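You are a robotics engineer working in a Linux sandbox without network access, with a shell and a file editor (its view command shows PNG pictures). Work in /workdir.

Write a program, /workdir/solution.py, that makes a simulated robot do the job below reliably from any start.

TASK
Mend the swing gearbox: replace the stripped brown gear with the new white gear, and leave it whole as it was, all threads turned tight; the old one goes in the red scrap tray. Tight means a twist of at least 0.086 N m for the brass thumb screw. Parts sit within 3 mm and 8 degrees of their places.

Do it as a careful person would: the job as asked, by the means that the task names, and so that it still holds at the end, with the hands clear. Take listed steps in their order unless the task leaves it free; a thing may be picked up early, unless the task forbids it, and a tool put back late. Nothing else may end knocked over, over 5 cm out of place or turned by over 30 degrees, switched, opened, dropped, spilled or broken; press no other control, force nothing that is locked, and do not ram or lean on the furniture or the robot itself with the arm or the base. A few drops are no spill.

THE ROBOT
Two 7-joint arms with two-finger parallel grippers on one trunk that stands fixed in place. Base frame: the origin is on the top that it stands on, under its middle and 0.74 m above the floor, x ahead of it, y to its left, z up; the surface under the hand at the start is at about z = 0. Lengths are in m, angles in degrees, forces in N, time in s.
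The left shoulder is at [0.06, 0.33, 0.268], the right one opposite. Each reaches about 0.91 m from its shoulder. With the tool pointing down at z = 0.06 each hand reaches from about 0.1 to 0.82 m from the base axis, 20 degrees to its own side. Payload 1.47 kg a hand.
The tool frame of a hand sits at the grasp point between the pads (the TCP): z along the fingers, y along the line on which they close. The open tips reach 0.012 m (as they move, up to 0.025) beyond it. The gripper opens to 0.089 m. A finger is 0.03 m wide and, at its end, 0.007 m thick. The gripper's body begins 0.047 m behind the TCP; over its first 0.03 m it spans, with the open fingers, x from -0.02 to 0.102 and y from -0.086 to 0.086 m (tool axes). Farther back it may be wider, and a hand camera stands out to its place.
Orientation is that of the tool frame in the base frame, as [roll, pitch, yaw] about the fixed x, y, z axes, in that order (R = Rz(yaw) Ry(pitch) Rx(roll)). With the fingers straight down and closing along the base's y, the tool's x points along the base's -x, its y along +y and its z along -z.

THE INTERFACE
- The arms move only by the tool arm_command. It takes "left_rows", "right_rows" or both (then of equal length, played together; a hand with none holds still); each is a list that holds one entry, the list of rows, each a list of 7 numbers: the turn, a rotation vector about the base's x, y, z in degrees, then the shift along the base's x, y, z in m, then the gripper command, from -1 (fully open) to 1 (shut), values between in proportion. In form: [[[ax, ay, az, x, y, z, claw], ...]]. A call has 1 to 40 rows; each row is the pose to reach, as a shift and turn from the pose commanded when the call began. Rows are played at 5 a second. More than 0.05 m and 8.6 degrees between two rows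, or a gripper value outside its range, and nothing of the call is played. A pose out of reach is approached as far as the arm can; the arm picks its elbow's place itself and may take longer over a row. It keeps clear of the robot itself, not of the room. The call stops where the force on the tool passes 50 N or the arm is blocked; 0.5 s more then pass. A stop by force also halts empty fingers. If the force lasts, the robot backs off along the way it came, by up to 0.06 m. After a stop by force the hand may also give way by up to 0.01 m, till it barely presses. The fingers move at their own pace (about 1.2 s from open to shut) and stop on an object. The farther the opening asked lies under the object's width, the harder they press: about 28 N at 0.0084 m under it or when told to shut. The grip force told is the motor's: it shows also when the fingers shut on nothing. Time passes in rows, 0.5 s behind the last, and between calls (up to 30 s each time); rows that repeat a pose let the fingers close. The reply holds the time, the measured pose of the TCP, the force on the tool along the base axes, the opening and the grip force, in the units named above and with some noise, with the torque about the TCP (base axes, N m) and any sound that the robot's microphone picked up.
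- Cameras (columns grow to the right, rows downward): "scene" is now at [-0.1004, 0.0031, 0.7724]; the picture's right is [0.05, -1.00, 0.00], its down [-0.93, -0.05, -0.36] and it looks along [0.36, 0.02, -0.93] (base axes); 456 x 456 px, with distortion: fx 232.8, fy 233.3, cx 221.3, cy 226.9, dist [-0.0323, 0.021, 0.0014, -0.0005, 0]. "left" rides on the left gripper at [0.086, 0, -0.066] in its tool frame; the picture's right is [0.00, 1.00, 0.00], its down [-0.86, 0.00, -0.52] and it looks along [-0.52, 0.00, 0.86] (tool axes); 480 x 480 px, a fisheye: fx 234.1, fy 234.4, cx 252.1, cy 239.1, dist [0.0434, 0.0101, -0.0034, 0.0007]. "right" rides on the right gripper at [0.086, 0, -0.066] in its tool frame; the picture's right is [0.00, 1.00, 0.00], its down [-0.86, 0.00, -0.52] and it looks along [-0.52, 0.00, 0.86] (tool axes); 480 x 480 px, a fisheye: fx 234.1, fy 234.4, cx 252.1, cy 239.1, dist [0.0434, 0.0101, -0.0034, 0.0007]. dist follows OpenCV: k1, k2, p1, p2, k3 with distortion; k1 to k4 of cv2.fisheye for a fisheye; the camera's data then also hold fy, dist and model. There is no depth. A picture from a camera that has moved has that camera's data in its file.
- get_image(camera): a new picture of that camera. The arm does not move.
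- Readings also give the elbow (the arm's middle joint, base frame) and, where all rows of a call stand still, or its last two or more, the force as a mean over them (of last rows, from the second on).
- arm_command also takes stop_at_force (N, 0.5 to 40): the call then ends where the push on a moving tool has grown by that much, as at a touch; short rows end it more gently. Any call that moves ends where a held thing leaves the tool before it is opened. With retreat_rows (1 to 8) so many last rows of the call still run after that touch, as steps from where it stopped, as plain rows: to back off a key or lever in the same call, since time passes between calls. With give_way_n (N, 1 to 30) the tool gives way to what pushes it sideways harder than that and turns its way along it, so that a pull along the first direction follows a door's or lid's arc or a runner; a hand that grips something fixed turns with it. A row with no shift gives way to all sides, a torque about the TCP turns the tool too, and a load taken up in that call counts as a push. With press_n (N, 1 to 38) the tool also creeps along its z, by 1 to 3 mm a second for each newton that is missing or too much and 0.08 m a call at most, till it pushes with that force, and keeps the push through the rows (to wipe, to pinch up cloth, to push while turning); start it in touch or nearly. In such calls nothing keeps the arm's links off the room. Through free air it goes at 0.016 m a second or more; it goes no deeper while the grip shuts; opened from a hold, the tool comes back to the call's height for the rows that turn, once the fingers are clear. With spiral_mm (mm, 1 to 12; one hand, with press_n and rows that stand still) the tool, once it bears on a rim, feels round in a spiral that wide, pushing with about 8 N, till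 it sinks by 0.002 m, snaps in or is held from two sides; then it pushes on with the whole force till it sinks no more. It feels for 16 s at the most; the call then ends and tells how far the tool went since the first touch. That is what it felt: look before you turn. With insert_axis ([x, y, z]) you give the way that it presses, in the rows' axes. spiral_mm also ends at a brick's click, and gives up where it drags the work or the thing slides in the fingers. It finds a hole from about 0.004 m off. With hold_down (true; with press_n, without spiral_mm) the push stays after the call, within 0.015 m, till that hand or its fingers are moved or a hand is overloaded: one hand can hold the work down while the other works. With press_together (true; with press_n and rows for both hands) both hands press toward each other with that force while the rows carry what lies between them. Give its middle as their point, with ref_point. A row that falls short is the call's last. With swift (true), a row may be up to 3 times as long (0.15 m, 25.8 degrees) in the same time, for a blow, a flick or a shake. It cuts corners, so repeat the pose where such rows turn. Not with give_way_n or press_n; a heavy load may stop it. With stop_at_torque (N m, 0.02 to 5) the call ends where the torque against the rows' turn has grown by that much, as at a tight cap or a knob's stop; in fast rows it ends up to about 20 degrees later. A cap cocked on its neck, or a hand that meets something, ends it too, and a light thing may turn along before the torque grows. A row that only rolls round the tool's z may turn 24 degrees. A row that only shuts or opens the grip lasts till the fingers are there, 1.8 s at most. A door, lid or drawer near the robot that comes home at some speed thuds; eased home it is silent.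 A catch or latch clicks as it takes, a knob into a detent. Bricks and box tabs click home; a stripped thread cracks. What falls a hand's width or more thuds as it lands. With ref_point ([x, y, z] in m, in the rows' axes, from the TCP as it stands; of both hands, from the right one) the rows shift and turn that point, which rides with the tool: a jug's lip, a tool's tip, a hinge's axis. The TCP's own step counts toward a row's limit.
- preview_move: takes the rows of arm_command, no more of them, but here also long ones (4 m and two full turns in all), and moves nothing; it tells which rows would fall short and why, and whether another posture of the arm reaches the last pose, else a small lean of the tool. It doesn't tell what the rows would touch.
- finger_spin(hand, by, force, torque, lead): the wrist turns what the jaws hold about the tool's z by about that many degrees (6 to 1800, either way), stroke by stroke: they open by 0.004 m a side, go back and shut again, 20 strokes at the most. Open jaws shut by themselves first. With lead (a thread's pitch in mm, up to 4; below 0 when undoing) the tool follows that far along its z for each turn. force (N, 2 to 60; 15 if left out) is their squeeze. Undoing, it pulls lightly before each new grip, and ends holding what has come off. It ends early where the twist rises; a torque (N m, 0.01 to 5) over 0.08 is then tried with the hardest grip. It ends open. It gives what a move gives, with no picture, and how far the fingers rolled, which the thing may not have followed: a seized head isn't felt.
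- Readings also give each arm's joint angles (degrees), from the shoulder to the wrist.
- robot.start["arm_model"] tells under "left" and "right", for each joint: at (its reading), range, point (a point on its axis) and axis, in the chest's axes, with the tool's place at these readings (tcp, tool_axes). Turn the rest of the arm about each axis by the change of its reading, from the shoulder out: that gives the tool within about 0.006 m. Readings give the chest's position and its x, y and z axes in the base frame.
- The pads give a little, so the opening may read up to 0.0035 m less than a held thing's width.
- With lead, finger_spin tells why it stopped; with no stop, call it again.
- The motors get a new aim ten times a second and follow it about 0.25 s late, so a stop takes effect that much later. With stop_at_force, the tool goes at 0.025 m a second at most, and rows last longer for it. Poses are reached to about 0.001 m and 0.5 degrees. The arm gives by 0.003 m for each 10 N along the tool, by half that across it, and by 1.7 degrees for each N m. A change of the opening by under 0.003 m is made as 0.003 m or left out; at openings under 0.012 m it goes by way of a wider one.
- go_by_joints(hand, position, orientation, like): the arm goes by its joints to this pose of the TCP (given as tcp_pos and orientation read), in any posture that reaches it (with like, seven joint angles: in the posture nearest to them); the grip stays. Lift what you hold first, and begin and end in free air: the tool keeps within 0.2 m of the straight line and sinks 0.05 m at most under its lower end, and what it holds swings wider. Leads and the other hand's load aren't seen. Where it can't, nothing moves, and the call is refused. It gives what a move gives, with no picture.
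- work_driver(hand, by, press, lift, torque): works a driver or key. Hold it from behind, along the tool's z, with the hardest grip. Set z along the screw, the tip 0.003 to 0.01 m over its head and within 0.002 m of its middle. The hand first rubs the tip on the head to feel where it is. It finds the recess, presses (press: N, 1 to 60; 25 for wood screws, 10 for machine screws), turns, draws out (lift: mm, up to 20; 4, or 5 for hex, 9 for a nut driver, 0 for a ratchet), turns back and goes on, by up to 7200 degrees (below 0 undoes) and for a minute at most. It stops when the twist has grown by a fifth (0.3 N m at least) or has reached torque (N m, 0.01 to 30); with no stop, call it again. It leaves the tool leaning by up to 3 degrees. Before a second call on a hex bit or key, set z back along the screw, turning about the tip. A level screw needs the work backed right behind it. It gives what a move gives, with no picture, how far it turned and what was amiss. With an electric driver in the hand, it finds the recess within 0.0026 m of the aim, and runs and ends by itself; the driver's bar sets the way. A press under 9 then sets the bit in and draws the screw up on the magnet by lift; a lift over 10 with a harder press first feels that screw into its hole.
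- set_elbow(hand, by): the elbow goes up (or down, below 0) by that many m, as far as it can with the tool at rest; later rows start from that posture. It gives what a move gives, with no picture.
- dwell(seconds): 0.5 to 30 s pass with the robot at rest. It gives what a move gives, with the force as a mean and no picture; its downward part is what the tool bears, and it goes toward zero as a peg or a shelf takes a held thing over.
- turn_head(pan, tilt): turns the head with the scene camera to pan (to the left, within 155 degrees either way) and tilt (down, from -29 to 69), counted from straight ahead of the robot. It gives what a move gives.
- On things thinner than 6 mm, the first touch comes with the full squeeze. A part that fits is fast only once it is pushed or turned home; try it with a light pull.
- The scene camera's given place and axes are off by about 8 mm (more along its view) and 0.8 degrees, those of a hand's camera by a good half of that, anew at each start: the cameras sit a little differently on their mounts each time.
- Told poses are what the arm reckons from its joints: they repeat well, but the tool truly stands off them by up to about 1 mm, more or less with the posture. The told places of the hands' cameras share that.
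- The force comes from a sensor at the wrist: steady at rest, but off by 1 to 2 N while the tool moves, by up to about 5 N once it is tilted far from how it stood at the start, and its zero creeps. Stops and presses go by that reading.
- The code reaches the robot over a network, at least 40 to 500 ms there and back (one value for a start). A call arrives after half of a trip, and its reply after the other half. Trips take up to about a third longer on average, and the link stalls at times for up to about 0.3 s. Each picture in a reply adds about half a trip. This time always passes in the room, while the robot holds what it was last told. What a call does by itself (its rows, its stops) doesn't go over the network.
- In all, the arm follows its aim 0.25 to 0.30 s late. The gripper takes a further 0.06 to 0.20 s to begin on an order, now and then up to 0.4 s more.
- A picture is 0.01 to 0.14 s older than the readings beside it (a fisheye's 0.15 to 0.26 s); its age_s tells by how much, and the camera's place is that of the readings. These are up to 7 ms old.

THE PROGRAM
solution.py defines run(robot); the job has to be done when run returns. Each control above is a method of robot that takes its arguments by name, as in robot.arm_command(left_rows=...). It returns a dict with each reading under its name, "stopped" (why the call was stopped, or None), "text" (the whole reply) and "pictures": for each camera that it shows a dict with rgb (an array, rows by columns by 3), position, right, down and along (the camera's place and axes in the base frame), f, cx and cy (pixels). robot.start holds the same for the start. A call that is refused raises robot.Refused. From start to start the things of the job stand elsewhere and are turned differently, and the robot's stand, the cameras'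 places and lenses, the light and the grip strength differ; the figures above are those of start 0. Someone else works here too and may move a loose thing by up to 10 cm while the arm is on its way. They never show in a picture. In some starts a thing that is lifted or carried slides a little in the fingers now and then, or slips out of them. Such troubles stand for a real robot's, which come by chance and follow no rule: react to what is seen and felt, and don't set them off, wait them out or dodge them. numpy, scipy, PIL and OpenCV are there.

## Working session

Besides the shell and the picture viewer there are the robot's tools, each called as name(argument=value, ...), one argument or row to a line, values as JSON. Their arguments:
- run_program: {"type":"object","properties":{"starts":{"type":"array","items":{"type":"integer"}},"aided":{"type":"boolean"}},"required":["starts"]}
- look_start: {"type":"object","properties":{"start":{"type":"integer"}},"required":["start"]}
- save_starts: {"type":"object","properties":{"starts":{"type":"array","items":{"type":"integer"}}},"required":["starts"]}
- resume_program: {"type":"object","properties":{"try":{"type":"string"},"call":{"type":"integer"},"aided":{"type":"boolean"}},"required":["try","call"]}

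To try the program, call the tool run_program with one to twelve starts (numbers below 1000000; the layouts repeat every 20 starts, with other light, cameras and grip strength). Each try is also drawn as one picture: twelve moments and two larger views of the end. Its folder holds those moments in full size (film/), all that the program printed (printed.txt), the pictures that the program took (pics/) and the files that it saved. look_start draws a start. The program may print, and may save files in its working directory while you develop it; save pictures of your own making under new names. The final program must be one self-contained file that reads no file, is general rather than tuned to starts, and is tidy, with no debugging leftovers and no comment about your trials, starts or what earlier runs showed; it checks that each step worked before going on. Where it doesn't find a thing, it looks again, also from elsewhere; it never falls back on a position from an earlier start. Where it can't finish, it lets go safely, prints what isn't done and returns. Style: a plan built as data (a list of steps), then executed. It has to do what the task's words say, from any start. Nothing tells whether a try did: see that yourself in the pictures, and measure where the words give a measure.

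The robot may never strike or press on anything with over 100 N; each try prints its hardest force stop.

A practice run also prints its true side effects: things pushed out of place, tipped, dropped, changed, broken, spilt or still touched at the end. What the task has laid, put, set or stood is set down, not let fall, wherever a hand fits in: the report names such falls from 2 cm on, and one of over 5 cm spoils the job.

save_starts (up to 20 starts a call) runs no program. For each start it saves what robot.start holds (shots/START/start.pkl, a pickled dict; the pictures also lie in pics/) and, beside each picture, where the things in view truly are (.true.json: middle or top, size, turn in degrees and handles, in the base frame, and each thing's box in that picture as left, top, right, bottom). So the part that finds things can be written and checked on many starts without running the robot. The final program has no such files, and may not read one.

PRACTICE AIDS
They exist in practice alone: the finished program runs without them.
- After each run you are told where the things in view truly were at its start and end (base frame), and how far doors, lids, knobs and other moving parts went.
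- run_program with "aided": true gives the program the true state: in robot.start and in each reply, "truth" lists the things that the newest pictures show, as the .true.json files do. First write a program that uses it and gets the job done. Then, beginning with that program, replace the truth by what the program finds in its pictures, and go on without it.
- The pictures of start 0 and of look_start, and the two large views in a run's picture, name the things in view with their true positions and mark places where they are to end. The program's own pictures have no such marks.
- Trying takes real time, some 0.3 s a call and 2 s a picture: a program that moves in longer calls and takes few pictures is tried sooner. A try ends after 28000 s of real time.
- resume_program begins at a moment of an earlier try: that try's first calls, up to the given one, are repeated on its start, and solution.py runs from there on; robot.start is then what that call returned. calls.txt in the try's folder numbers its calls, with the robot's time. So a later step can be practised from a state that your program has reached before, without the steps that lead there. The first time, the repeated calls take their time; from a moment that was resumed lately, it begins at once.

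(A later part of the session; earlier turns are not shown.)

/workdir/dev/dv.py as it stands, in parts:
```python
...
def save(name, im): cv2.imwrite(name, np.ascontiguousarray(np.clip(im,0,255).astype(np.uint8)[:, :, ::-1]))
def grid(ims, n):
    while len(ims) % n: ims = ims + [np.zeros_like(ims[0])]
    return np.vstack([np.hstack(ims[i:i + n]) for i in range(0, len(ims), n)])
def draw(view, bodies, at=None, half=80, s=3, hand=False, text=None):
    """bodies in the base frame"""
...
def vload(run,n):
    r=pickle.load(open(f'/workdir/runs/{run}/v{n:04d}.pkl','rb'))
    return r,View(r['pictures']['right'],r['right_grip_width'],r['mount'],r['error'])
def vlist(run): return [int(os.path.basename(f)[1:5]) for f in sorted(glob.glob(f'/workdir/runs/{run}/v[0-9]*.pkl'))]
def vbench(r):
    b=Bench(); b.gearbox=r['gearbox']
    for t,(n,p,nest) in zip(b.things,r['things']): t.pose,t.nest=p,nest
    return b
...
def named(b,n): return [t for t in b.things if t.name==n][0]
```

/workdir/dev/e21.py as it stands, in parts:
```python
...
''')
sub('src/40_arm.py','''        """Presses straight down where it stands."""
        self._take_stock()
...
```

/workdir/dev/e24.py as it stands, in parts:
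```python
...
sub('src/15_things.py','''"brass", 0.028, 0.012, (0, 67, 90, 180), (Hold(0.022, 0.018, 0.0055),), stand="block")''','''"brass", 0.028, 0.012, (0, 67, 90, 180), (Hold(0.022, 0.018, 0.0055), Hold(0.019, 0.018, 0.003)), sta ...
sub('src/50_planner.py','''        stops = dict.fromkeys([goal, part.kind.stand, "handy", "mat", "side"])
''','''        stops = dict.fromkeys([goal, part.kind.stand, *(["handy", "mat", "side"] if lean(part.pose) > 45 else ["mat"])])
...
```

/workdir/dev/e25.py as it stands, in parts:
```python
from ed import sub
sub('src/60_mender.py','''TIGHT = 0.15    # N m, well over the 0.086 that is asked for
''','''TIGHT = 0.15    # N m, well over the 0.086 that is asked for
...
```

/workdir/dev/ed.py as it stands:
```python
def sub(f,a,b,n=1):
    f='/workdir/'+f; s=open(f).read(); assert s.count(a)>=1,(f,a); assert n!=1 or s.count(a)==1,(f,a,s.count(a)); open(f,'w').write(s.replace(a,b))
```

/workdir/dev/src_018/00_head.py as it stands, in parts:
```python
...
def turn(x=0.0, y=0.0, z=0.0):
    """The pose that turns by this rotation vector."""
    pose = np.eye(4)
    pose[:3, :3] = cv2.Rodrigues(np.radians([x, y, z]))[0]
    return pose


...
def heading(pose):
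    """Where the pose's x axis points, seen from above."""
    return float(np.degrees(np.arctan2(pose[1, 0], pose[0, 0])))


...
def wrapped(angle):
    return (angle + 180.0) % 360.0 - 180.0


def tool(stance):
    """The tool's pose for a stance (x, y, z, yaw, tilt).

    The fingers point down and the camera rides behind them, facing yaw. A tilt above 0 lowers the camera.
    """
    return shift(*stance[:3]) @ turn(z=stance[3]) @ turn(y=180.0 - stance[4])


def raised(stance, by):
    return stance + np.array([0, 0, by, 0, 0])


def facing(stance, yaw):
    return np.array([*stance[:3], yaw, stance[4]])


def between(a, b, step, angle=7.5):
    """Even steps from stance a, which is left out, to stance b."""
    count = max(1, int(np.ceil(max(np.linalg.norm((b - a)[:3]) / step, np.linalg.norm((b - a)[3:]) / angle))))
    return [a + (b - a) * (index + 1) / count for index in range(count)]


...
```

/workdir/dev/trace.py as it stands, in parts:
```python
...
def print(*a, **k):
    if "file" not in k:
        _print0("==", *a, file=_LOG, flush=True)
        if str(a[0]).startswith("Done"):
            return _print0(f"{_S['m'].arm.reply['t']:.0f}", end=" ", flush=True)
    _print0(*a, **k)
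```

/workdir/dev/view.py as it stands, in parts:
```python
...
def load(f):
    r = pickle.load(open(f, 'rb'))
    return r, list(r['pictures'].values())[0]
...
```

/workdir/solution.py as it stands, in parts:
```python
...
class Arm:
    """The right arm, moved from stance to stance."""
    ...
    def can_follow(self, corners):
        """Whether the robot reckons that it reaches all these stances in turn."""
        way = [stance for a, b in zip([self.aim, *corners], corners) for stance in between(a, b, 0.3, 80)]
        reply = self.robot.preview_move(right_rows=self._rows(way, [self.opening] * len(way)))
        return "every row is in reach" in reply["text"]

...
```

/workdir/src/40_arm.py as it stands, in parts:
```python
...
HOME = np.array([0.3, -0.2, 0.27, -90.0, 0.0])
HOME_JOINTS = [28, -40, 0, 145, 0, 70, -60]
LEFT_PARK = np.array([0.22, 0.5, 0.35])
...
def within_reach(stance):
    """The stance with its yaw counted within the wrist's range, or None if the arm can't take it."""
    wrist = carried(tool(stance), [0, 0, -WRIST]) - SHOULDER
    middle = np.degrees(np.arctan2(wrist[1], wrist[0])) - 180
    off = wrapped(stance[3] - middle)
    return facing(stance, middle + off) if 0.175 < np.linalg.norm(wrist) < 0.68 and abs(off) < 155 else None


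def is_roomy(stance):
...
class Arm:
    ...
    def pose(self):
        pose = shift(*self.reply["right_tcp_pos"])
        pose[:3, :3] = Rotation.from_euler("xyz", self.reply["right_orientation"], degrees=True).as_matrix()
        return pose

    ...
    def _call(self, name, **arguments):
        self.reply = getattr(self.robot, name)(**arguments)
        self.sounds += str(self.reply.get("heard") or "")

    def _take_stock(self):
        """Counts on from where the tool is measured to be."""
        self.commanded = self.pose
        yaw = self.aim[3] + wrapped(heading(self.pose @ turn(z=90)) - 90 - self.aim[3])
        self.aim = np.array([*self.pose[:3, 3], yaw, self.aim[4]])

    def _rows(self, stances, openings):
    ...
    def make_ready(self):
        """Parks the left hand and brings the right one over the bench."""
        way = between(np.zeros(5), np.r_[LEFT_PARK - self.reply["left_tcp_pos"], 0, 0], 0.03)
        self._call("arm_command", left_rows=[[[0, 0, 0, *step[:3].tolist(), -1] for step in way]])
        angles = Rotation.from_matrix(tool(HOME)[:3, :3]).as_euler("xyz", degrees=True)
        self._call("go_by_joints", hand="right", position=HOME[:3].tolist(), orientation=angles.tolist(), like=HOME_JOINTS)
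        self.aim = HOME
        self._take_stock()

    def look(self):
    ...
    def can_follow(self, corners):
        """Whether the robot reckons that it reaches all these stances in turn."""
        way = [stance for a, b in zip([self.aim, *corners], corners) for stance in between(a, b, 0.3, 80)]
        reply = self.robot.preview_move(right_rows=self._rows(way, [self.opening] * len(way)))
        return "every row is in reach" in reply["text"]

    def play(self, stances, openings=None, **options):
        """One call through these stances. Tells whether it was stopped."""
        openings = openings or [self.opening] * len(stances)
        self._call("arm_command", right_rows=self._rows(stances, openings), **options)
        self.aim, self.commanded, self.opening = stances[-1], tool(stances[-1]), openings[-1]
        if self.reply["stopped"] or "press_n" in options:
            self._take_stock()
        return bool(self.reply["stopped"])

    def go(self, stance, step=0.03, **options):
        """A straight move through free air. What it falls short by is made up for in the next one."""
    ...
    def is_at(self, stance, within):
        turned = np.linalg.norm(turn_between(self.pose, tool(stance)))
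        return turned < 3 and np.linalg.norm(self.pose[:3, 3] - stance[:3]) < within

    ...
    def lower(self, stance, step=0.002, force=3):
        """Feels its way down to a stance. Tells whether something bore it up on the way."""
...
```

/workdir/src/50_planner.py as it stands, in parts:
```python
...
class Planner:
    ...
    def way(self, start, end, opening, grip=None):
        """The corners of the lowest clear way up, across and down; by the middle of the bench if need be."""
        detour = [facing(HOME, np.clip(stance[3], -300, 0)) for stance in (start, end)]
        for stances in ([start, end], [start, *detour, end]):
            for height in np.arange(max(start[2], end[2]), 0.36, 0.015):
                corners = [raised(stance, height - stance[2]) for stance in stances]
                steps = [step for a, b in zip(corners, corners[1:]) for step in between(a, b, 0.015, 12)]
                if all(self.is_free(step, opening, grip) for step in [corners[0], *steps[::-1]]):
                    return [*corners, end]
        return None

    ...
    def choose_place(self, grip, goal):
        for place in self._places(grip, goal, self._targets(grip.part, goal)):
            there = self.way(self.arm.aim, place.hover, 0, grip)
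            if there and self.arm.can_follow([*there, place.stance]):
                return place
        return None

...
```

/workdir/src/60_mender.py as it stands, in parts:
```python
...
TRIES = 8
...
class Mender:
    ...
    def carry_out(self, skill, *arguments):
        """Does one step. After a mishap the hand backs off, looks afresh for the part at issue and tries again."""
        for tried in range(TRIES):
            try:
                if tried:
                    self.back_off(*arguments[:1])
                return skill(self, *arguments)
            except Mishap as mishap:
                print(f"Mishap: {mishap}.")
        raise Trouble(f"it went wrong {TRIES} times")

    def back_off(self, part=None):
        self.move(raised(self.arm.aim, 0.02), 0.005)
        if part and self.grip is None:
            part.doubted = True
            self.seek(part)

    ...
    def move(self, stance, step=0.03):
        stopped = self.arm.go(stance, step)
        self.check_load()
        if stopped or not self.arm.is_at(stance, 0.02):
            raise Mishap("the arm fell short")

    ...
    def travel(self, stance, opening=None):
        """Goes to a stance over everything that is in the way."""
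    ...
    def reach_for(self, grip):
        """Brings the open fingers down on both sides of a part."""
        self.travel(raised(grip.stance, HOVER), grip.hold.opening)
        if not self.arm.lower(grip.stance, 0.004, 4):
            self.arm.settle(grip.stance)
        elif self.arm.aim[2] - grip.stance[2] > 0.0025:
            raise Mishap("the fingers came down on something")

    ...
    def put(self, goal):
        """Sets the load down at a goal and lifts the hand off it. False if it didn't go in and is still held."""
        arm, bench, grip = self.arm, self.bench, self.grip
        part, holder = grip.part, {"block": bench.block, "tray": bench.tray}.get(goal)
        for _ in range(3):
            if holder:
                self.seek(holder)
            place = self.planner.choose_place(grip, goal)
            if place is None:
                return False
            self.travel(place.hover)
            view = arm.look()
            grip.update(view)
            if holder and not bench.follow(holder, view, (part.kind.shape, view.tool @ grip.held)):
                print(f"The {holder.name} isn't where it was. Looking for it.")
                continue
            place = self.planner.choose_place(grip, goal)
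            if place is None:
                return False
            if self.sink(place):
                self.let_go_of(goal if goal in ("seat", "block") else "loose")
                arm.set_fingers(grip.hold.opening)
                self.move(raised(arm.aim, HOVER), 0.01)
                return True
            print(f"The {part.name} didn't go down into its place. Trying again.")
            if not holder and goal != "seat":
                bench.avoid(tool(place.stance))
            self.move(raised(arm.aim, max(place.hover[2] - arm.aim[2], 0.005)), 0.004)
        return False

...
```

```bash
cd /workdir; sed -n '/^   \[140\]/,/^   \[144\]/p' runs/020_start35/trace.txt | cut -c1-330; sed -n '/^   \[186\]/,/^   \[190\]/p' runs/020_start35/trace.txt | cut -c1-500; cd dev; python3 - <<'E'
from dv import *
ims=[]
for n in (114,139,185,208):
    ns=[k for k in vlist('020_start35') if k<=n]
    r,v=vload('020_start35',ns[-1]); b=vbench(r)
    ims.append(draw(v,[named(b,'near screw').body,named(b,'knob').body],at=np.array([0.182,-0.05,0.007]),half=150,s=2,text=str(ns[-1])))
    print([(t.name,np.round(t.pose[:3,3]*1000).tolist()) for t in b.things])
    print([(t['name'],t.get('centre')) for t in r['truth']])
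save('/workdir/v/a35.png',grid(ims,2))
E
```

```text
[('knob', [299.0, -180.0, 0.0]), ('near screw', [169.0, -52.0, 2.0]), ('far screw', [364.0, -20.0, 67.0]), ('cover', [324.0, -20.0, 72.0]), ('brown gear', [324.0, -20.0, 56.0]), ('white gear', [203.0, -88.0, 0.0]), ('screw block', [369.0, -254.0, 0.0]), ('scrap tray', [197.0, 17.0, 0.0])]
[('white gear', [0.151, -0.105, 0.013]), ('cream gearbox cover', [0.323, -0.033, 0.081]), ('brass thumb screw', [0.182, -0.05, 0.007]), ('brass thumb screw', [0.363, -0.02, 0.081]), ('black swing knob', [0.299, -0.18, 0.01]), ('red scrap tray', None), ('red scrap tray', [0.197, 0.018, 0.012]), ('screw block', [0.368, -0.255, 0.009]), ('white socket module', [0.273, 0.51, 0.015]), ('cream fan regulator', [0.273, 0.425, 0.02]), ('leaflet', [0.535, 0.012, 0.133]), ('grey dimmer module', [0.353, 0.52, 0.02]), ('blue regulator knob', [0.353, 0.455, 0.008]), ('black dimmer knob', [0.353, 0.395, 0.008]), ('fan switchboard', [0.333, 0.7, 0.023])]
[('knob', [299.0, -180.0, 0.0]), ('near screw', [169.0, -52.0, 2.0]), ('far screw', [364.0, -20.0, 67.0]), ('cover', [324.0, -20.0, 72.0]), ('brown gear', [324.0, -20.0, 56.0]), ('white gear', [203.0, -88.0, 0.0]), ('screw block', [369.0, -254.0, 0.0]), ('scrap tray', [197.0, 17.0, 0.0])]
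[('white gear', [0.151, -0.105, 0.013]), ('cream gearbox cover', [0.323, -0.033, 0.081]), ('brass thumb screw', [0.182, -0.05, 0.007]), ('brass thumb screw', [0.363, -0.02, 0.081]), ('black swing knob', [0.299, -0.18, 0.01]), ('red scrap tray', None), ('red scrap tray', [0.198, 0.018, 0.012]), ('screw block', [0.368, -0.255, 0.009]), ('white socket module', [0.273, 0.51, 0.015]), ('leaflet', [0.535, 0.012, 0.133]), ('cream fan regulator', [0.273, 0.425, 0.02]), ('grey dimmer module', [0.353, 0.52, 0.02]), ('blue regulator knob', [0.353, 0.455, 0.008]), ('black dimmer knob', [0.353, 0.395, 0.008]), ('fan switchboard', [0.333, 0.7, 0.023])]
[('knob', [299.0, -180.0, 0.0]), ('near screw', [169.0, -52.0, 2.0]), ('far screw', [364.0, -20.0, 67.0]), ('cover', [324.0, -20.0, 72.0]), ('brown gear', [324.0, -20.0, 56.0]), ('white gear', [203.0, -88.0, 0.0]), ('screw block', [369.0, -254.0, 0.0]), ('scrap tray', [197.0, 17.0, 0.0])]
[('white gear', [0.151, -0.105, 0.013]), ('cream gearbox cover', [0.323, -0.033, 0.081]), ('brass thumb screw', [0.182, -0.05, 0.007]), ('brass thumb screw', [0.363, -0.02, 0.081]), ('black swing knob', [0.299, -0.18, 0.01]), ('red scrap tray', None), ('red scrap tray', [0.198, 0.019, 0.012]), ('screw block', [0.368, -0.255, 0.009]), ('white socket module', [0.273, 0.51, 0.015]), ('cream fan regulator', [0.273, 0.425, 0.02]), ('leaflet', [0.535, 0.012, 0.133]), ('grey dimmer module', [0.353, 0.52, 0.02]), ('blue regulator knob', [0.353, 0.455, 0.008]), ('black dimmer knob', [0.353, 0.395, 0.008]), ('fan switchboard', [0.333, 0.7, 0.023])]
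[('knob', [299.0, -180.0, 0.0]), ('near screw', [170.0, -51.0, 2.0]), ('far screw', [364.0, -20.0, 67.0]), ('cover', [324.0, -20.0, 72.0]), ('brown gear', [324.0, -20.0, 56.0]), ('white gear', [203.0, -88.0, 0.0]), ('screw block', [369.0, -254.0, 0.0]), ('scrap tray', [197.0, 17.0, 0.0])]
[('white gear', [0.151, -0.105, 0.013]), ('cream gearbox cover', [0.323, -0.033, 0.081]), ('brass thumb screw', [0.182, -0.05, 0.007]), ('brass thumb screw', [0.363, -0.02, 0.081]), ('black swing knob', [0.299, -0.18, 0.01]), ('red scrap tray', None), ('red scrap tray', [0.198, 0.019, 0.012]), ('screw block', [0.368, -0.255, 0.009]), ('white socket module', [0.273, 0.51, 0.015]), ('cream fan regulator', [0.273, 0.425, 0.02]), ('leaflet', [0.535, 0.012, 0.133]), ('grey dimmer module', [0.353, 0.52, 0.02]), ('blue regulator knob', [0.353, 0.455, 0.008]), ('black dimmer knob', [0.353, 0.395, 0.008]), ('fan switchboard', [0.333, 0.7, 0.023])]
```

View /workdir/v/a35.png

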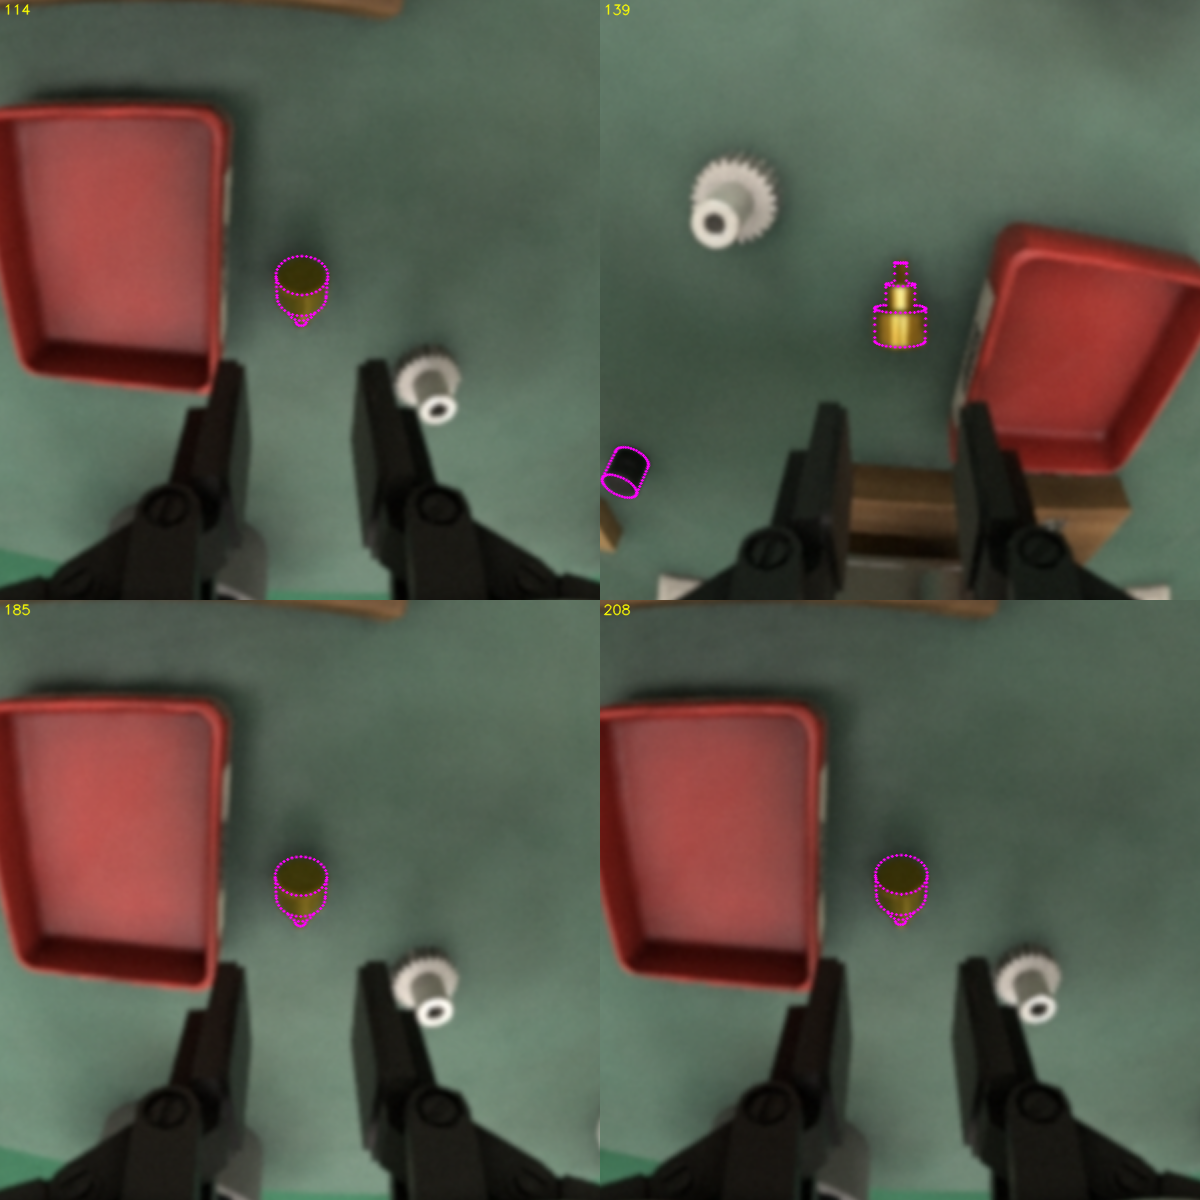

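```bash
cd /workdir; cp -r src dev/src_020; cd dev; cat ed.py; python3 - <<'E'
from ed import sub
A='src/40_arm.py'
sub(A,'''    off = wrapped(stance[3] - middle)
    return facing(stance, middle + off) if 0.175 < np.linalg.norm(wrist) < 0.68 and abs(off) < 155 else None
''','''    off = wrapped(stance[3] - middle)
    nearest = np.linalg.norm([*wrist[:2], max(wrist[2], 0)])  # on the way down to it
    return facing(stance, middle + off) if nearest > 0.175 and np.linalg.norm(wrist) < 0.68 and abs(off) < 155 else None
''')
sub(A,'''        self.commanded = self.pose
        yaw = self.aim[3] + wrapped(heading(self.pose @ turn(z=90)) - 90 - self.aim[3])
        self.aim = np.array([*self.pose[:3, 3], yaw, self.aim[4]])
''','''        self.commanded = pose = self.pose
        yaw = self.aim[3] + wrapped(heading(pose @ turn(z=90)) - 90 - self.aim[3])
        tilt = np.degrees(np.arctan2(pose[:3, 2] @ turn(z=yaw)[:3, 0], -pose[2, 2]))
        self.aim = np.array([*pose[:3, 3], yaw, tilt if abs(tilt - self.aim[4]) > 3 else self.aim[4]])
''')
sub(A,'''        angles = Rotation.from_matrix(tool(HOME)[:3, :3]).as_euler("xyz", degrees=True)
        self._call("go_by_joints", hand="right", position=HOME[:3].tolist(), orientation=angles.tolist(), like=HOME_JOINTS)
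        self.aim = HOME
        self._take_stock()
''','''        self._go_home(HOME)

    def _go_home(self, stance):
        angles = Rotation.from_matrix(tool(stance)[:3, :3]).as_euler("xyz", degrees=True)
        self._call("go_by_joints", hand="right", position=stance[:3].tolist(), orientation=angles.tolist(), like=HOME_JOINTS)
        self.aim = stance
        self._take_stock()

    def unwind(self):
        """Takes the usual posture again, high over the bench, if the arm has wound itself up. Tells whether it did."""
        if np.abs(self.reply["right_joint angles"][:5:2]).max() < 110:
            return False
        self.go(raised(self.aim, ALOFT[2] - self.aim[2]), 0.015)
        if self.aim[2] > HOME[2]:
            self.go(facing(ALOFT, self.aim[3]))
            with suppress(self.robot.Refused):
                self._go_home(ALOFT)
            self.go(facing(HOME, self.aim[3]))
        return True
''')
sub(A,'''HOME_JOINTS = [28''','''ALOFT = raised(HOME, 0.08)
HOME_JOINTS = [28''')
sub(A,'''        way = [stance for a, b in zip([self.aim, *corners], corners) for stance in between(a, b, 0.3, 80)]
        reply =''','''        ways = ([stance for a, b in zip([self.aim, *corners], corners) for stance in between(a, b, step, 500 * step)]
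                for step in (0.02, 0.04, 0.08, 0.16))
        way = next(way for way in ways if len(way) <= 40)
        reply =''')
sub(A,'''        """One call through these stances. Tells whether it was stopped."""''','''        """One call through these stances. Tells whether it was stopped or fell well short."""''')
sub(A,'''        if self.reply["stopped"] or "press_n" in options:
            self._take_stock()
        return bool(self.reply["stopped"])
''','''        stopped = bool(self.reply["stopped"]) or not self.is_at(self.aim, 0.02)
        if stopped or "press_n" in options:
            self._take_stock()
        return stopped
''')
P='src/50_planner.py'
sub(P,'''            for height in np.arange(max(start[2], end[2]), 0.36, 0.015):
''','''            heights = max(start[2], end[2]) + 0.001 * np.arange(19) ** 2
            for height in heights[heights < 0.36]:
''')
M='src/60_mender.py'
sub(M,'''        for tried in range(TRIES):
            try:
                if tried:
''','''        self.arm.unwind()
        for tried in range(TRIES):
            try:
                if tried:
''')
sub(M,'''        self.move(raised(self.arm.aim, 0.02), 0.005)
        if part and''','''        self.move(raised(self.arm.aim, 0.02), 0.005)
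        self.arm.unwind()
        if part and''')
sub(M,'''        if stopped or not self.arm.is_at(stance, 0.02):
            raise''','''        if stopped:
            raise''')
sub(M,'''            place = self.planner.choose_place(grip, goal)
            if place is None:
                return False
            self.travel(place.hover)
''','''            place = self.planner.choose_place(grip, goal)
            if place is None and arm.unwind():
                place = self.planner.choose_place(grip, goal)
            if place is None:
                return False
            self.travel(place.hover)
''')
sub(M,'''self.arm.lower(grip.stance, 0.004, 4)''','''self.arm.lower(grip.stance, 0.0026, 4)''')
E
cd ..; grep -n "is_at(" src/*.py | grep -v bench; python3 - <<'E'
import re,glob
# how far do rolls lag at the end of a call? look for turn rows in a normal trace
E
grep -n "arm_command n[0-9]* *p" runs/018_start24/trace.txt | sed -n 30,50p | cut -c1-170
```

```text
def sub(f,a,b,n=1):
    f='/workdir/'+f; s=open(f).read(); assert s.count(a)>=1,(f,a); assert n!=1 or s.count(a)==1,(f,a,s.count(a)); open(f,'w').write(s.replace(a,b))
src/40_arm.py:110:        stopped = bool(self.reply["stopped"]) or not self.is_at(self.aim, 0.02)
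src/40_arm.py:125:    def is_at(self, stance, within):
94:   [55] t107.6 arm_command n7  p[283.9, -169.9, 109.6] o[-179.8, 0.2, -170.3] F[2.0, -1.4, 0.8] Tz-0.01 w0.0179 
95:   [56] t111.3 arm_command n10  p[282.6, -170.4, 108.9] o[-179.8, 0.0, 39.4] F[-0.5, 0.7, 0.8] Tz-0.02 w0.0176 
96:   [57] t113.4 arm_command n7  p[283.9, -169.9, 109.3] o[-179.7, 0.2, -170.2] F[2.0, -1.4, 0.7] Tz-0.03 w0.0176 
97:   [58] t117.3 arm_command n10  p[282.8, -170.3, 109.2] o[-179.7, 0.0, 39.7] F[0.3, -0.2, 0.4] Tz-0.01 w0.0176 
98:   [59] t119.4 arm_command n7  p[283.5, -170.2, 109.4] o[-179.7, 0.0, -170.2] F[3.5, -1.4, 0.7] Tz-0.02 w0.0176 
99:   [60] t123.4 arm_command n10  p[282.7, -170.4, 109.4] o[-179.8, 0.2, 39.6] F[0.2, 0.0, 0.5] Tz-0.01 w0.0179 
100:   [61] t125.5 arm_command n7  p[283.7, -170.1, 109.8] o[-179.8, 0.2, -170.3] F[2.3, -1.6, 0.7] Tz-0.02 w0.0179 
101:   [62] t129.3 arm_command n10  p[282.8, -170.4, 110.3] o[-179.8, -0.1, 39.6] F[1.3, -1.6, 0.8] Tz0.0 w0.0179 
102:   [63] t131.4 arm_command n7  p[283.3, -170.2, 110.8] o[-179.8, 0.1, -170.3] F[3.4, -1.2, 0.9] Tz-0.01 w0.0179 
103:   [64] t135.1 arm_command n10  p[282.5, -170.7, 110.1] o[-179.8, 0.1, 39.8] F[0.7, -0.6, 0.5] Tz0.01 w0.0176 
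104:   [65] t137.2 arm_command n7  p[283.8, -169.9, 110.6] o[-179.9, 0.2, -170.1] F[2.5, -1.3, 0.7] Tz-0.01 w0.0176 
105:   [66] t141.1 arm_command n10  p[283.3, -170.0, 110.9] o[-179.8, 0.1, 39.6] F[0.5, 1.0, 0.8] Tz-0.01 w0.0179 
106:   [67] t143.2 arm_command n7  p[283.2, -170.0, 111.3] o[-179.7, 0.1, -170.1] F[-0.3, 0.9, 0.8] Tz-0.02 w0.0179 
107:   [68] t146.9 arm_command n10  p[282.9, -170.3, 111.6] o[-179.8, -0.1, 39.5] F[-0.1, 0.3, 0.7] Tz0.0 w0.0179 
108:   [69] t149.0 arm_command n7  p[283.4, -170.1, 112.0] o[-179.7, 0.1, -170.2] F[2.3, -2.0, 2.5] Tz-0.02 w0.0179 
109:   [70] t152.7 arm_command n10  p[282.6, -170.4, 111.1] o[-179.8, -0.1, 39.5] F[-0.6, 0.5, 0.6] Tz0.0 w0.0176 
110:   [71] t154.9 arm_command n7  p[283.6, -169.9, 111.7] o[-179.7, 0.1, -170.2] F[2.8, -1.2, 0.3] Tz-0.02 w0.0176 
111:   [72] t158.8 arm_command n10  p[282.9, -170.4, 111.3] o[-179.7, 0.1, 39.5] F[0.8, -0.5, 0.7] Tz-0.01 w0.0179 
112:   [73] t160.9 arm_command n7  p[283.5, -170.0, 112.1] o[-179.7, 0.2, -170.2] F[2.8, -0.9, 0.5] Tz-0.01 w0.0179 
113:   [74] t164.8 arm_command n10  p[282.8, -170.4, 112.4] o[-179.7, -0.1, 39.6] F[-0.1, 0.1, 0.7] Tz-0.01 w0.0179 
114:   [75] t166.9 arm_command n7  p[283.6, -170.0, 113.0] o[-179.6, 0.1, -170.2] F[2.4, -1.3, 2.5] Tz-0.02 w0.0179 
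```

```bash
cd /workdir; cat dev/build.sh; cat > dev/t_unwind.py <<'E'


def run(robot):
    arm = Arm(robot)
    arm.opening = 0
    def show(tag):
        r = arm.reply
        print(tag, r["t"], r["right_tcp_pos"], r["right_orientation"], r["right_joint angles"], r["right_grip_width"], np.round(arm.aim, 3), r["stopped"])
    call0 = Arm._call
    def call(self, name, **k):
        call0(self, name, **k); show(name)
        if name == "go_by_joints": print(self.reply["text"])
    Arm._call = call
    show("start")
    import time
    for yaw, x, y in ((-89.9, .233, -.057), (-44.9, .2234, -.0609)):
        print("preview", yaw, arm.can_follow([np.array(c) for c in [[0.387, -0.23, 0.16, -65.818, -52.0], [x, y, 0.16, yaw, 15.0], [x, y, 0.13, yaw, 15.0], [x, y, 0.111, yaw, 15.0]]]))
    arm.go(np.array([0.387, -0.23, 0.16, -65.818, -52.0]), 0.008)
    print("short?", arm.go(np.array([.2234, -.0609, 0.16, -44.9, 15.0]), 0.025), arm.reply["text"])
    arm.go(raised(arm.aim, 0.02), 0.005)
    print("unwound", arm.unwind())
    for yaw, x, y in ((-89.9, .233, -.057), (-44.9, .2234, -.0609)):
        print("preview", yaw, arm.can_follow([np.array(c) for c in [[x, y, 0.27, yaw, 15.0], [x, y, 0.13, yaw, 15.0], [x, y, 0.111, yaw, 15.0]]]))
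E
dev/build.sh dev/t_unwind.py; python3 -m pyflakes solution.py 2>/dev/null | head
```

```text
#!/bin/bash
# usage: build.sh [extra dev files...]
cd /workdir; cat src/*.py "$@" > solution.py; python3 -c "import ast;ast.parse(open('/workdir/solution.py').read())"; wc -l solution.py
1809 solution.py
```

resume_program(
  try="020_start26",
  call=391,
  aided=true,
)

```text
start 26: the program ran to its end; ended at 639 s after 11 calls; force stops 0; side effects: gb screw is still touched; picture: runs/021_start26/film.png
truly, at the start (base frame, m): white gear middle [0.373, -0.099, 0.013], turned -129.0 degrees; cream gearbox cover middle [0.273, -0.083, 0.081], turned -90.0 degrees; brass thumb screw middle [0.233, -0.07, 0.081], turned -90.0 degrees; brass thumb screw middle [0.313, -0.07, 0.081], turned -90.0 degrees; black swing knob middle [0.273, -0.07, 0.105], turned -90.0 degrees; red scrap tray top [0.253, 0.185, 0.004], turned -90.0 degrees; leaflet middle [0.512, 0.051, 0.133], turned -91.0 degrees; screw block middle [0.318, -0.305, 0.009], turned -90.0 degrees; red scrap tray middle [0.253, 0.185, 0.012], turned -90.0 degrees; black dimmer knob middle [0.303, 0.345, 0.008], turned -90.0 degrees
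truly, at the end (base frame, m): white gear middle [0.273, -0.07, 0.069], turned 140.0 degrees; cream gearbox cover middle [0.273, -0.083, 0.081], turned -90.0 degrees; brass thumb screw middle [0.304, -0.204, 0.241], turned -16.0 degrees; brass thumb screw middle [0.313, -0.07, 0.084], turned 162.0 degrees; black swing knob middle [0.168, -0.02, 0.01], turned -91.0 degrees; stripped brown gear middle [0.253, 0.188, 0.017], turned -90.0 degrees; red scrap tray top [0.253, 0.185, 0.004], turned -90.0 degrees; screw block middle [0.318, -0.305, 0.009], turned -90.0 degrees; white socket module middle [0.223, 0.46, 0.015], turned -90.0 degrees; grey dimmer module middle [0.303, 0.47, 0.02], turned -90.0 degrees; cream fan regulator middle [0.223, 0.375, 0.02], turned -90.0 degrees; blue regulator knob middle [0.303, 0.405, 0.008], turned -55.0 degrees; fan switchboard middle [0.283, 0.65, 0.023], turned -90.0 degrees; leaflet middle [0.512, 0.051, 0.133], turned -91.0 degrees; black dimmer knob middle [0.303, 0.345, 0.008], turned -90.0 degrees
start 625.4 [0.3872, -0.2299, 0.0294] [179.9, -52.0, 114.2] [143.2, -56.5, -148.9, 104.4, -162.2, -58.1, 41.2] 0.0176 [ 3.8700e-01 -2.3000e-01  2.9000e-02 -6.5879e+01 -5.2000e+01] None
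preview -89.9 False
preview -44.9 False
arm_command 629.6 [0.3871, -0.2301, 0.1594] [179.9, -52.0, 114.2] [139.7, -38.3, -143.3, 108.5, -156.2, -69.4, 46.9] 0.0176 [ 3.8700e-01 -2.3000e-01  2.9000e-02 -6.5879e+01 -5.2000e+01] None
arm_command 631.9 [0.2715, -0.1129, 0.1601] [-180.0, -5.5, 128.9] [167.6, -2.8, -125.8, 127.0, -175.9, -51.1, 90.3] 0.0176 [  0.387  -0.23    0.16  -65.818 -52.   ] None
short? True t: 631.9
left_tcp_pos: [0.2202, 0.4998, 0.3501]
left_orientation: [-180.0, 0.0, -179.9]
left_wrist_force: [0.2, 0.2, -0.1]
left_wrist_torque: [-0.03, 0.01, 0.02]
left_grip_width: 0.0888
left_gripper_force: 0.0
left_joint angles: [49.9, -81.8, -31.8, 128.9, -39.3, 124.4, -159.9]
left_elbow: [-0.1019, 0.565, 0.3541]
right_tcp_pos: [0.2715, -0.1129, 0.1601]
right_orientation: [-180.0, -5.5, 128.9]
right_wrist_force: [0.0, 0.3, -0.2]
right_wrist_torque: [-0.05, 0.02, 0.01]
right_grip_width: 0.0176
right_gripper_force: 28.2
right_joint angles: [167.6, -2.8, -125.8, 127.0, -175.9, -51.1, 90.3]
right_elbow: [0.113, -0.2981, 0.5589]
right hand out of reach, approached as far as the arm can: row 8 (row 8: joint 1, 5 at its end (1 is at the shoulder); short by 0.024 m and 7.0 degrees)
right joints allow a turn about the tool's z of: [80.0, -260.0]
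chest position: [0.0002, 0.0001, 0.2681]
chest axes: [[1.0, 0.0, 0.0], [0.0, 1.0, 0.0], [0.0, 0.0, 1.0]]
head pan, tilt: [-3.1, 68.8]
arm_command 633.3 [0.2715, -0.1125, 0.1807] [-180.0, -5.5, 128.9] [165.7, 0.0, -125.4, 125.3, -173.3, -54.7, 87.5] 0.0176 [  0.272  -0.113   0.16  -51.1    -5.5  ] None
arm_command 636.3 [0.2717, -0.1129, 0.3507] [-180.0, -5.5, 128.8] [142.0, 15.7, -116.2, 103.4, -160.5, -85.3, 74.1] 0.0176 [  0.272  -0.113   0.18  -51.1    -5.5  ] None
arm_command 637.7 [0.2998, -0.2004, 0.3497] [179.9, -0.1, 129.0] [142.0, 19.5, -130.9, 108.9, -165.2, -84.3, 59.0] 0.0176 [  0.272  -0.113   0.35  -51.1    -5.5  ] None
arm_command 639.0 [0.3002, -0.1997, 0.2688] [179.9, -0.1, 129.0] [139.3, 20.6, -126.3, 121.7, -162.5, -71.7, 56.5] 0.0176 [  0.3   -0.2    0.35 -51.1    0.  ] None
unwound True
preview -89.9 True
preview -44.9 True
```

```bash
cd /workdir; cat > dev/t_unwind.py <<'E'


def run(robot):
    arm = Arm(robot)
    arm.opening = 0
    def show(tag):
        r = arm.reply
        print(tag, r["t"], r["right_tcp_pos"], r["right_orientation"], r["right_joint angles"], r["right_elbow"], r["right_grip_width"], r["stopped"])
    call0 = Arm._call
    def call(self, name, **k):
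        try:
            call0(self, name, **k); show(name)
        except robot.Refused as e:
            print("REFUSED", name, k.get("position"), k.get("orientation"), e); raise
    Arm._call = call
    arm.go(np.array([0.387, -0.23, 0.35, -65.818, -52.0]), 0.015)
    arm.go(facing(ALOFT, -65))
    def attempt(stance, like):
        angles = Rotation.from_matrix(tool(stance)[:3, :3]).as_euler("xyz", degrees=True)
        try:
            arm._call("go_by_joints", hand="right", position=stance[:3].tolist(), orientation=angles.tolist(), like=like)
            arm.aim = stance; arm._take_stock()
            return True
        except robot.Refused:
            return False
    attempt(ALOFT, HOME_JOINTS)
    attempt(ALOFT, [-37, 20, 50, 110, 18, 84, -120])
    attempt(ALOFT, [142, 20, -130, 110, 18, 84, -120])
    attempt(ALOFT, HOME_JOINTS)
    arm._call("set_elbow", hand="right", by=0.2)
    attempt(ALOFT, HOME_JOINTS)
E
dev/build.sh dev/t_unwind.py
```

```text
1817 solution.py
```

resume_program(
  try="020_start26",
  call=391,
  aided=true,
)

```text
start 26: the program ran to its end; ended at 635 s after 9 calls; force stops 0; side effects: gb screw is still touched; picture: runs/022_start26/film.png
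truly, at the start (base frame, m): white gear middle [0.373, -0.099, 0.013], turned -129.0 degrees; cream gearbox cover middle [0.273, -0.083, 0.081], turned -90.0 degrees; brass thumb screw middle [0.233, -0.07, 0.081], turned -90.0 degrees; brass thumb screw middle [0.313, -0.07, 0.081], turned -90.0 degrees; black swing knob middle [0.273, -0.07, 0.105], turned -90.0 degrees; red scrap tray top [0.253, 0.185, 0.004], turned -90.0 degrees; leaflet middle [0.512, 0.051, 0.133], turned -91.0 degrees; screw block middle [0.318, -0.305, 0.009], turned -90.0 degrees; red scrap tray middle [0.253, 0.185, 0.012], turned -90.0 degrees; black dimmer knob middle [0.303, 0.345, 0.008], turned -90.0 degrees
truly, at the end (base frame, m): cream gearbox cover middle [0.273, -0.083, 0.081], turned -90.0 degrees; brass thumb screw middle [0.302, -0.205, 0.321], turned -30.0 degrees; brass thumb screw middle [0.313, -0.07, 0.084], turned 162.0 degrees; black swing knob middle [0.168, -0.02, 0.01], turned -91.0 degrees; stripped brown gear middle [0.253, 0.188, 0.017], turned -90.0 degrees; red scrap tray top [0.253, 0.185, 0.004], turned -90.0 degrees; white socket module middle [0.223, 0.46, 0.015], turned -90.0 degrees; grey dimmer module middle [0.303, 0.47, 0.02], turned -90.0 degrees; cream fan regulator middle [0.223, 0.375, 0.02], turned -90.0 degrees; screw block middle [0.318, -0.305, 0.009], turned -90.0 degrees; blue regulator knob middle [0.303, 0.405, 0.008], turned -55.0 degrees; fan switchboard middle [0.283, 0.65, 0.023], turned -90.0 degrees; black dimmer knob middle [0.303, 0.345, 0.008], turned -90.0 degrees; leaflet middle [0.512, 0.051, 0.133], turned -91.0 degrees
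arm_command 630.1 [0.3868, -0.2303, 0.3207] [179.9, -51.9, 114.2] [138.3, -22.4, -139.8, 99.4, -148.4, -88.9, 57.2] [0.1941, -0.4039, 0.5238] 0.0176 None
arm_command 631.1 [0.3867, -0.2305, 0.3497] [179.9, -51.9, 114.2] [137.9, -21.2, -138.5, 95.8, -147.6, -92.3, 60.4] [0.189, -0.4, 0.527] 0.0176 None
arm_command 633.1 [0.2997, -0.2003, 0.3496] [-179.9, 0.1, 115.0] [143.8, 18.6, -131.5, 108.7, -166.2, -84.2, 74.3] [0.0339, -0.2621, 0.557] 0.0176 None
REFUSED go_by_joints [0.3, -0.2, 0.35000000000000003] [180.0, 0.0, 90.0] it found no way there; nothing moved
REFUSED go_by_joints [0.3, -0.2, 0.35000000000000003] [180.0, 0.0, 90.0] it found no way there; nothing moved
REFUSED go_by_joints [0.3, -0.2, 0.35000000000000003] [180.0, 0.0, 90.0] it found no way there; nothing moved
REFUSED go_by_joints [0.3, -0.2, 0.35000000000000003] [180.0, 0.0, 90.0] it found no way there; nothing moved
set_elbow 634.5 [0.2998, -0.2003, 0.3499] [-179.9, 0.0, 115.1] [157.0, 14.7, -139.6, 108.2, -170.5, -83.3, 80.3] [0.0402, -0.285, 0.562] 0.0176 None
REFUSED go_by_joints [0.3, -0.2, 0.35000000000000003] [180.0, 0.0, 90.0] it found no way there; nothing moved
```

```bash
cd /workdir; python3 - <<'E'
import pickle,glob
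for d in ('020_start26','020_start34'):
  fs=sorted(glob.glob(f'runs/{d}/v*.pkl'))
  for f in fs[(28 if d[-1]=='6' else 50):]:
    r=pickle.load(open(f,'rb'))
    print(f[-8:-4], [round(x) for x in r['right_joint angles']], [round(1000*x) for x in r['right_elbow']], [round(1000*x) for x in r['right_tcp_pos']], [round(x) for x in r['right_orientation'][1:]])
  print()
E
```

```text
0189 [63, 5, 17, 138, -3, 37, -7] [81, -255, 555] [130, 83, 80] [0, 90]
0193 [50, -20, 1, 151, 0, 49, -40] [28, -367, 562] [273, -70, 148] [0, 90]
0198 [50, -13, 1, 154, 0, 38, -40] [51, -340, 565] [273, -70, 98] [0, 90]
0203 [56, 14, 12, 117, -4, 50, -20] [118, -226, 541] [253, 135, 129] [0, 90]
0207 [61, 28, 9, 108, -7, 44, -16] [141, -164, 502] [252, 188, 61] [0, 90]
0214 [60, 25, 10, 107, -6, 48, -17] [137, -178, 512] [253, 188, 96] [0, 90]
0219 [33, 3, 1, 137, 6, 47, -151] [118, -292, 558] [380, -99, 90] [-8, -180]
0228 [33, 10, 1, 139, 6, 38, -151] [146, -273, 547] [380, -99, 41] [-8, -180]
0232 [32, -28, 15, 155, 17, 47, -56] [-25, -366, 551] [273, -78, 161] [-8, 90]
0240 [32, -26, 16, 157, 18, 44, -56] [-19, -363, 553] [273, -78, 147] [-8, 90]
0245 [37, 7, 43, 138, -8, 37, -4] [97, -257, 554] [129, 84, 79] [0, 90]
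0254 [41, 16, 38, 139, -20, 30, 5] [130, -227, 538] [129, 84, 30] [0, 90]
0259 [29, -21, 22, 150, 10, 50, -47] [-3, -343, 559] [273, -70, 151] [0, 90]
0269 [29, -22, 21, 150, 10, 50, -47] [-4, -344, 558] [272, -70, 152] [0, 90]
0271 [30, -22, 21, 150, 10, 50, -47] [-4, -344, 558] [272, -70, 152] [0, 90]
0275 [14, -31, -5, 168, -4, 43, -77] [-40, -360, 547] [318, -283, 102] [0, 90]
0281 [15, -19, -6, 170, -4, 29, -77] [16, -347, 562] [318, -283, 52] [0, 90]
0285 [29, -13, 16, 147, 5, 45, -48] [40, -324, 565] [312, -69, 131] [0, 90]
0293 [30, -16, 16, 144, 6, 51, -49] [23, -334, 563] [313, -70, 164] [0, 90]
0314 [1, -31, -1, 168, -1, 43, -89] [-48, -332, 546] [318, -328, 102] [0, 90]
0322 [1, -20, -1, 171, 0, 28, -89] [9, -332, 561] [318, -328, 51] [0, 90]
0333 [3, -42, 0, 169, 0, 53, -87] [-95, -339, 522] [299, -318, 130] [0, 90]
0337 [9, -36, 7, 176, 6, 40, -80] [-67, -344, 537] [281, -275, 77] [0, 90]
0340 [-6, -38, 27, 175, 24, 43, -2] [-80, -292, 528] [281, -275, 77] [0, 0]
0343 [-18, -43, 43, 174, 38, 48, 78] [-91, -243, 509] [281, -275, 77] [0, -90]
0347 [1, -41, 17, 177, 16, 44, -20] [-94, -318, 522] [270, -280, 80] [0, 23]
0353 [55, -61, -79, 180, -84, 54, 35] [-41, -565, 420] [268, -280, 29] [-8, 23]
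0358 [97, -73, -90, 150, -76, 70, -41] [145, -602, 352] [379, -229, 43] [-8, 105]
0365 [95, -72, -83, 149, -69, 72, -42] [136, -601, 366] [380, -229, 79] [-8, 105]
0369 [91, -66, -70, 149, -60, 79, -29] [116, -588, 406] [375, -251, 130] [0, 90]
0373 [102, -62, -82, 148, -68, 71, -21] [166, -569, 411] [380, -213, 77] [0, 90]
0378 [97, -38, -80, 151, -52, 51, 58] [133, -497, 503] [380, -213, 77] [0, 0]
0381 [86, -20, -70, 153, -32, 39, 134] [104, -418, 549] [380, -212, 77] [0, -90]
0386 [142, -49, -147, 107, -160, -62, 43] [275, -462, 426] [387, -230, 79] [-52, 115]
0391 [143, -56, -149, 104, -162, -58, 41] [292, -470, 392] [387, -230, 29] [-52, 114]

0316 [65, -75, -62, 161, -59, 85, 48] [-14, -601, 368] [317, -331, 130] [0, 0]
0320 [79, -86, -74, 155, -74, 93, -36] [53, -626, 302] [357, -329, 95] [0, 90]
0323 [76, -75, -74, 155, -70, 83, 52] [43, -614, 355] [358, -329, 95] [0, 0]
0326 [72, -62, -73, 156, -63, 72, 138] [29, -585, 418] [358, -328, 96] [0, -90]
0331 [74, -94, -68, 150, -72, 104, -44] [26, -626, 269] [360, -390, 130] [0, 90]
0334 [98, -85, -69, 150, -69, 96, -20] [147, -611, 312] [360, -250, 130] [0, 90]
0338 [81, -92, -72, 154, -75, 100, -34] [64, -628, 273] [353, -327, 102] [0, 90]
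0341 [78, -82, -73, 155, -71, 90, 54] [48, -622, 324] [354, -326, 102] [0, 0]
0344 [74, -70, -72, 156, -66, 79, 140] [31, -603, 384] [352, -327, 102] [0, -90]
0348 [126, -83, -67, 143, -67, 98, 2] [270, -534, 325] [324, -120, 152] [0, 90]
0352 [77, -95, -71, 167, -87, 100, -88] [42, -627, 262] [341, -319, 98] [15, 150]
0358 [74, -93, -85, 169, -100, 95, -87] [31, -626, 257] [342, -319, 49] [15, 150]
0364 [88, -37, -72, 176, -121, 60, 134] [104, -497, 511] [348, -252, 47] [-44, -15]
0371 [76, -48, -58, 179, -110, 61, 121] [54, -534, 485] [348, -252, 84] [-44, -15]
0376 [82, -79, -67, 153, -65, 90, -33] [67, -618, 344] [354, -304, 130] [0, 90]
0380 [91, -75, -78, 156, -73, 81, -23] [116, -609, 355] [344, -252, 76] [0, 90]
0383 [88, -63, -77, 157, -67, 71, 64] [102, -587, 412] [345, -253, 77] [0, 0]
0386 [82, -48, -73, 158, -58, 58, 148] [83, -543, 475] [345, -253, 77] [0, -90]
0390 [122, -74, -68, 144, -64, 90, -1] [250, -538, 365] [324, -119, 151] [0, 90]
0394 [98, -65, -84, 143, -56, 79, 68] [147, -584, 396] [360, -255, 80] [15, -12]
0403 [101, -66, -93, 144, -63, 74, 69] [161, -584, 386] [359, -256, 31] [15, -12]
0407 [73, -91, -68, 148, -72, 102, -47] [19, -625, 281] [368, -405, 130] [0, 90]
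0411 [57, -95, -99, 136, -45, 78, -84] [-57, -602, 233] [368, -393, 69] [-55, 90]
0422 [56, -94, -95, 136, -42, 79, -83] [-58, -602, 246] [368, -393, 98] [-55, 90]
0425 [104, -42, -61, 148, -41, 63, -19] [146, -490, 504] [324, -120, 151] [0, 90]
0429 [67, -64, -74, 153, -64, 75, -50] [4, -587, 407] [367, -376, 102] [0, 90]
0434 [70, -64, -85, 154, -73, 68, -48] [20, -592, 403] [368, -376, 52] [0, 90]
0438 [113, -42, -74, 142, -47, 61, -19] [178, -481, 496] [363, -119, 132] [0, 90]
0449 [109, -42, -68, 141, -44, 66, -21] [166, -487, 497] [363, -120, 163] [0, 90]
0469 [72, -59, -73, 154, -61, 70, -45] [33, -577, 433] [370, -334, 101] [0, 90]
0478 [76, -56, -84, 155, -69, 62, -42] [54, -576, 435] [369, -334, 52] [0, 90]
0483 [99, -41, -56, 155, -40, 58, -16] [130, -491, 509] [283, -120, 132] [0, 90]
0493 [96, -44, -50, 153, -37, 64, -17] [119, -505, 502] [283, -121, 163] [0, 90]
0542 [90, -39, -45, 153, -31, 61, -21] [98, -484, 520] [282, -120, 162] [0, 90]
0578 [93, -26, -56, 142, -26, 56, -35] [109, -428, 545] [363, -120, 162] [0, 90]
0582 [98, -20, -43, 160, -22, 36, -15] [104, -387, 557] [220, -70, 77] [0, 90]
0587 [104, -6, -48, 162, -11, 22, -24] [97, -316, 563] [220, -69, 28] [0, 90]
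0591 [91, -31, -51, 149, -29, 55, -29] [102, -451, 537] [323, -120, 148] [0, 90]
0599 [89, -33, -47, 147, -27, 59, -29] [95, -459, 534] [323, -120, 173] [0, 90]
0606 [89, -30, -49, 150, -28, 55, -29] [98, -449, 538] [322, -121, 150] [0, 90]
0607 [89, -30, -49, 150, -28, 55, -29] [98, -449, 538] [322, -121, 150] [0, 90]
0608 [89, -30, -49, 150, -28, 55, -29] [98, -449, 538] [322, -121, 150] [0, 90]
0609 [89, -30, -49, 150, -28, 55, -29] [98, -449, 538] [322, -121, 150] [0, 90]
0613 [107, 14, -49, 123, 14, 49, -41] [68, -220, 545] [303, 84, 129] [0, 90]
0616 [107, 14, -49, 123, 14, 49, -41] [67, -219, 544] [302, 85, 129] [0, 90]
```

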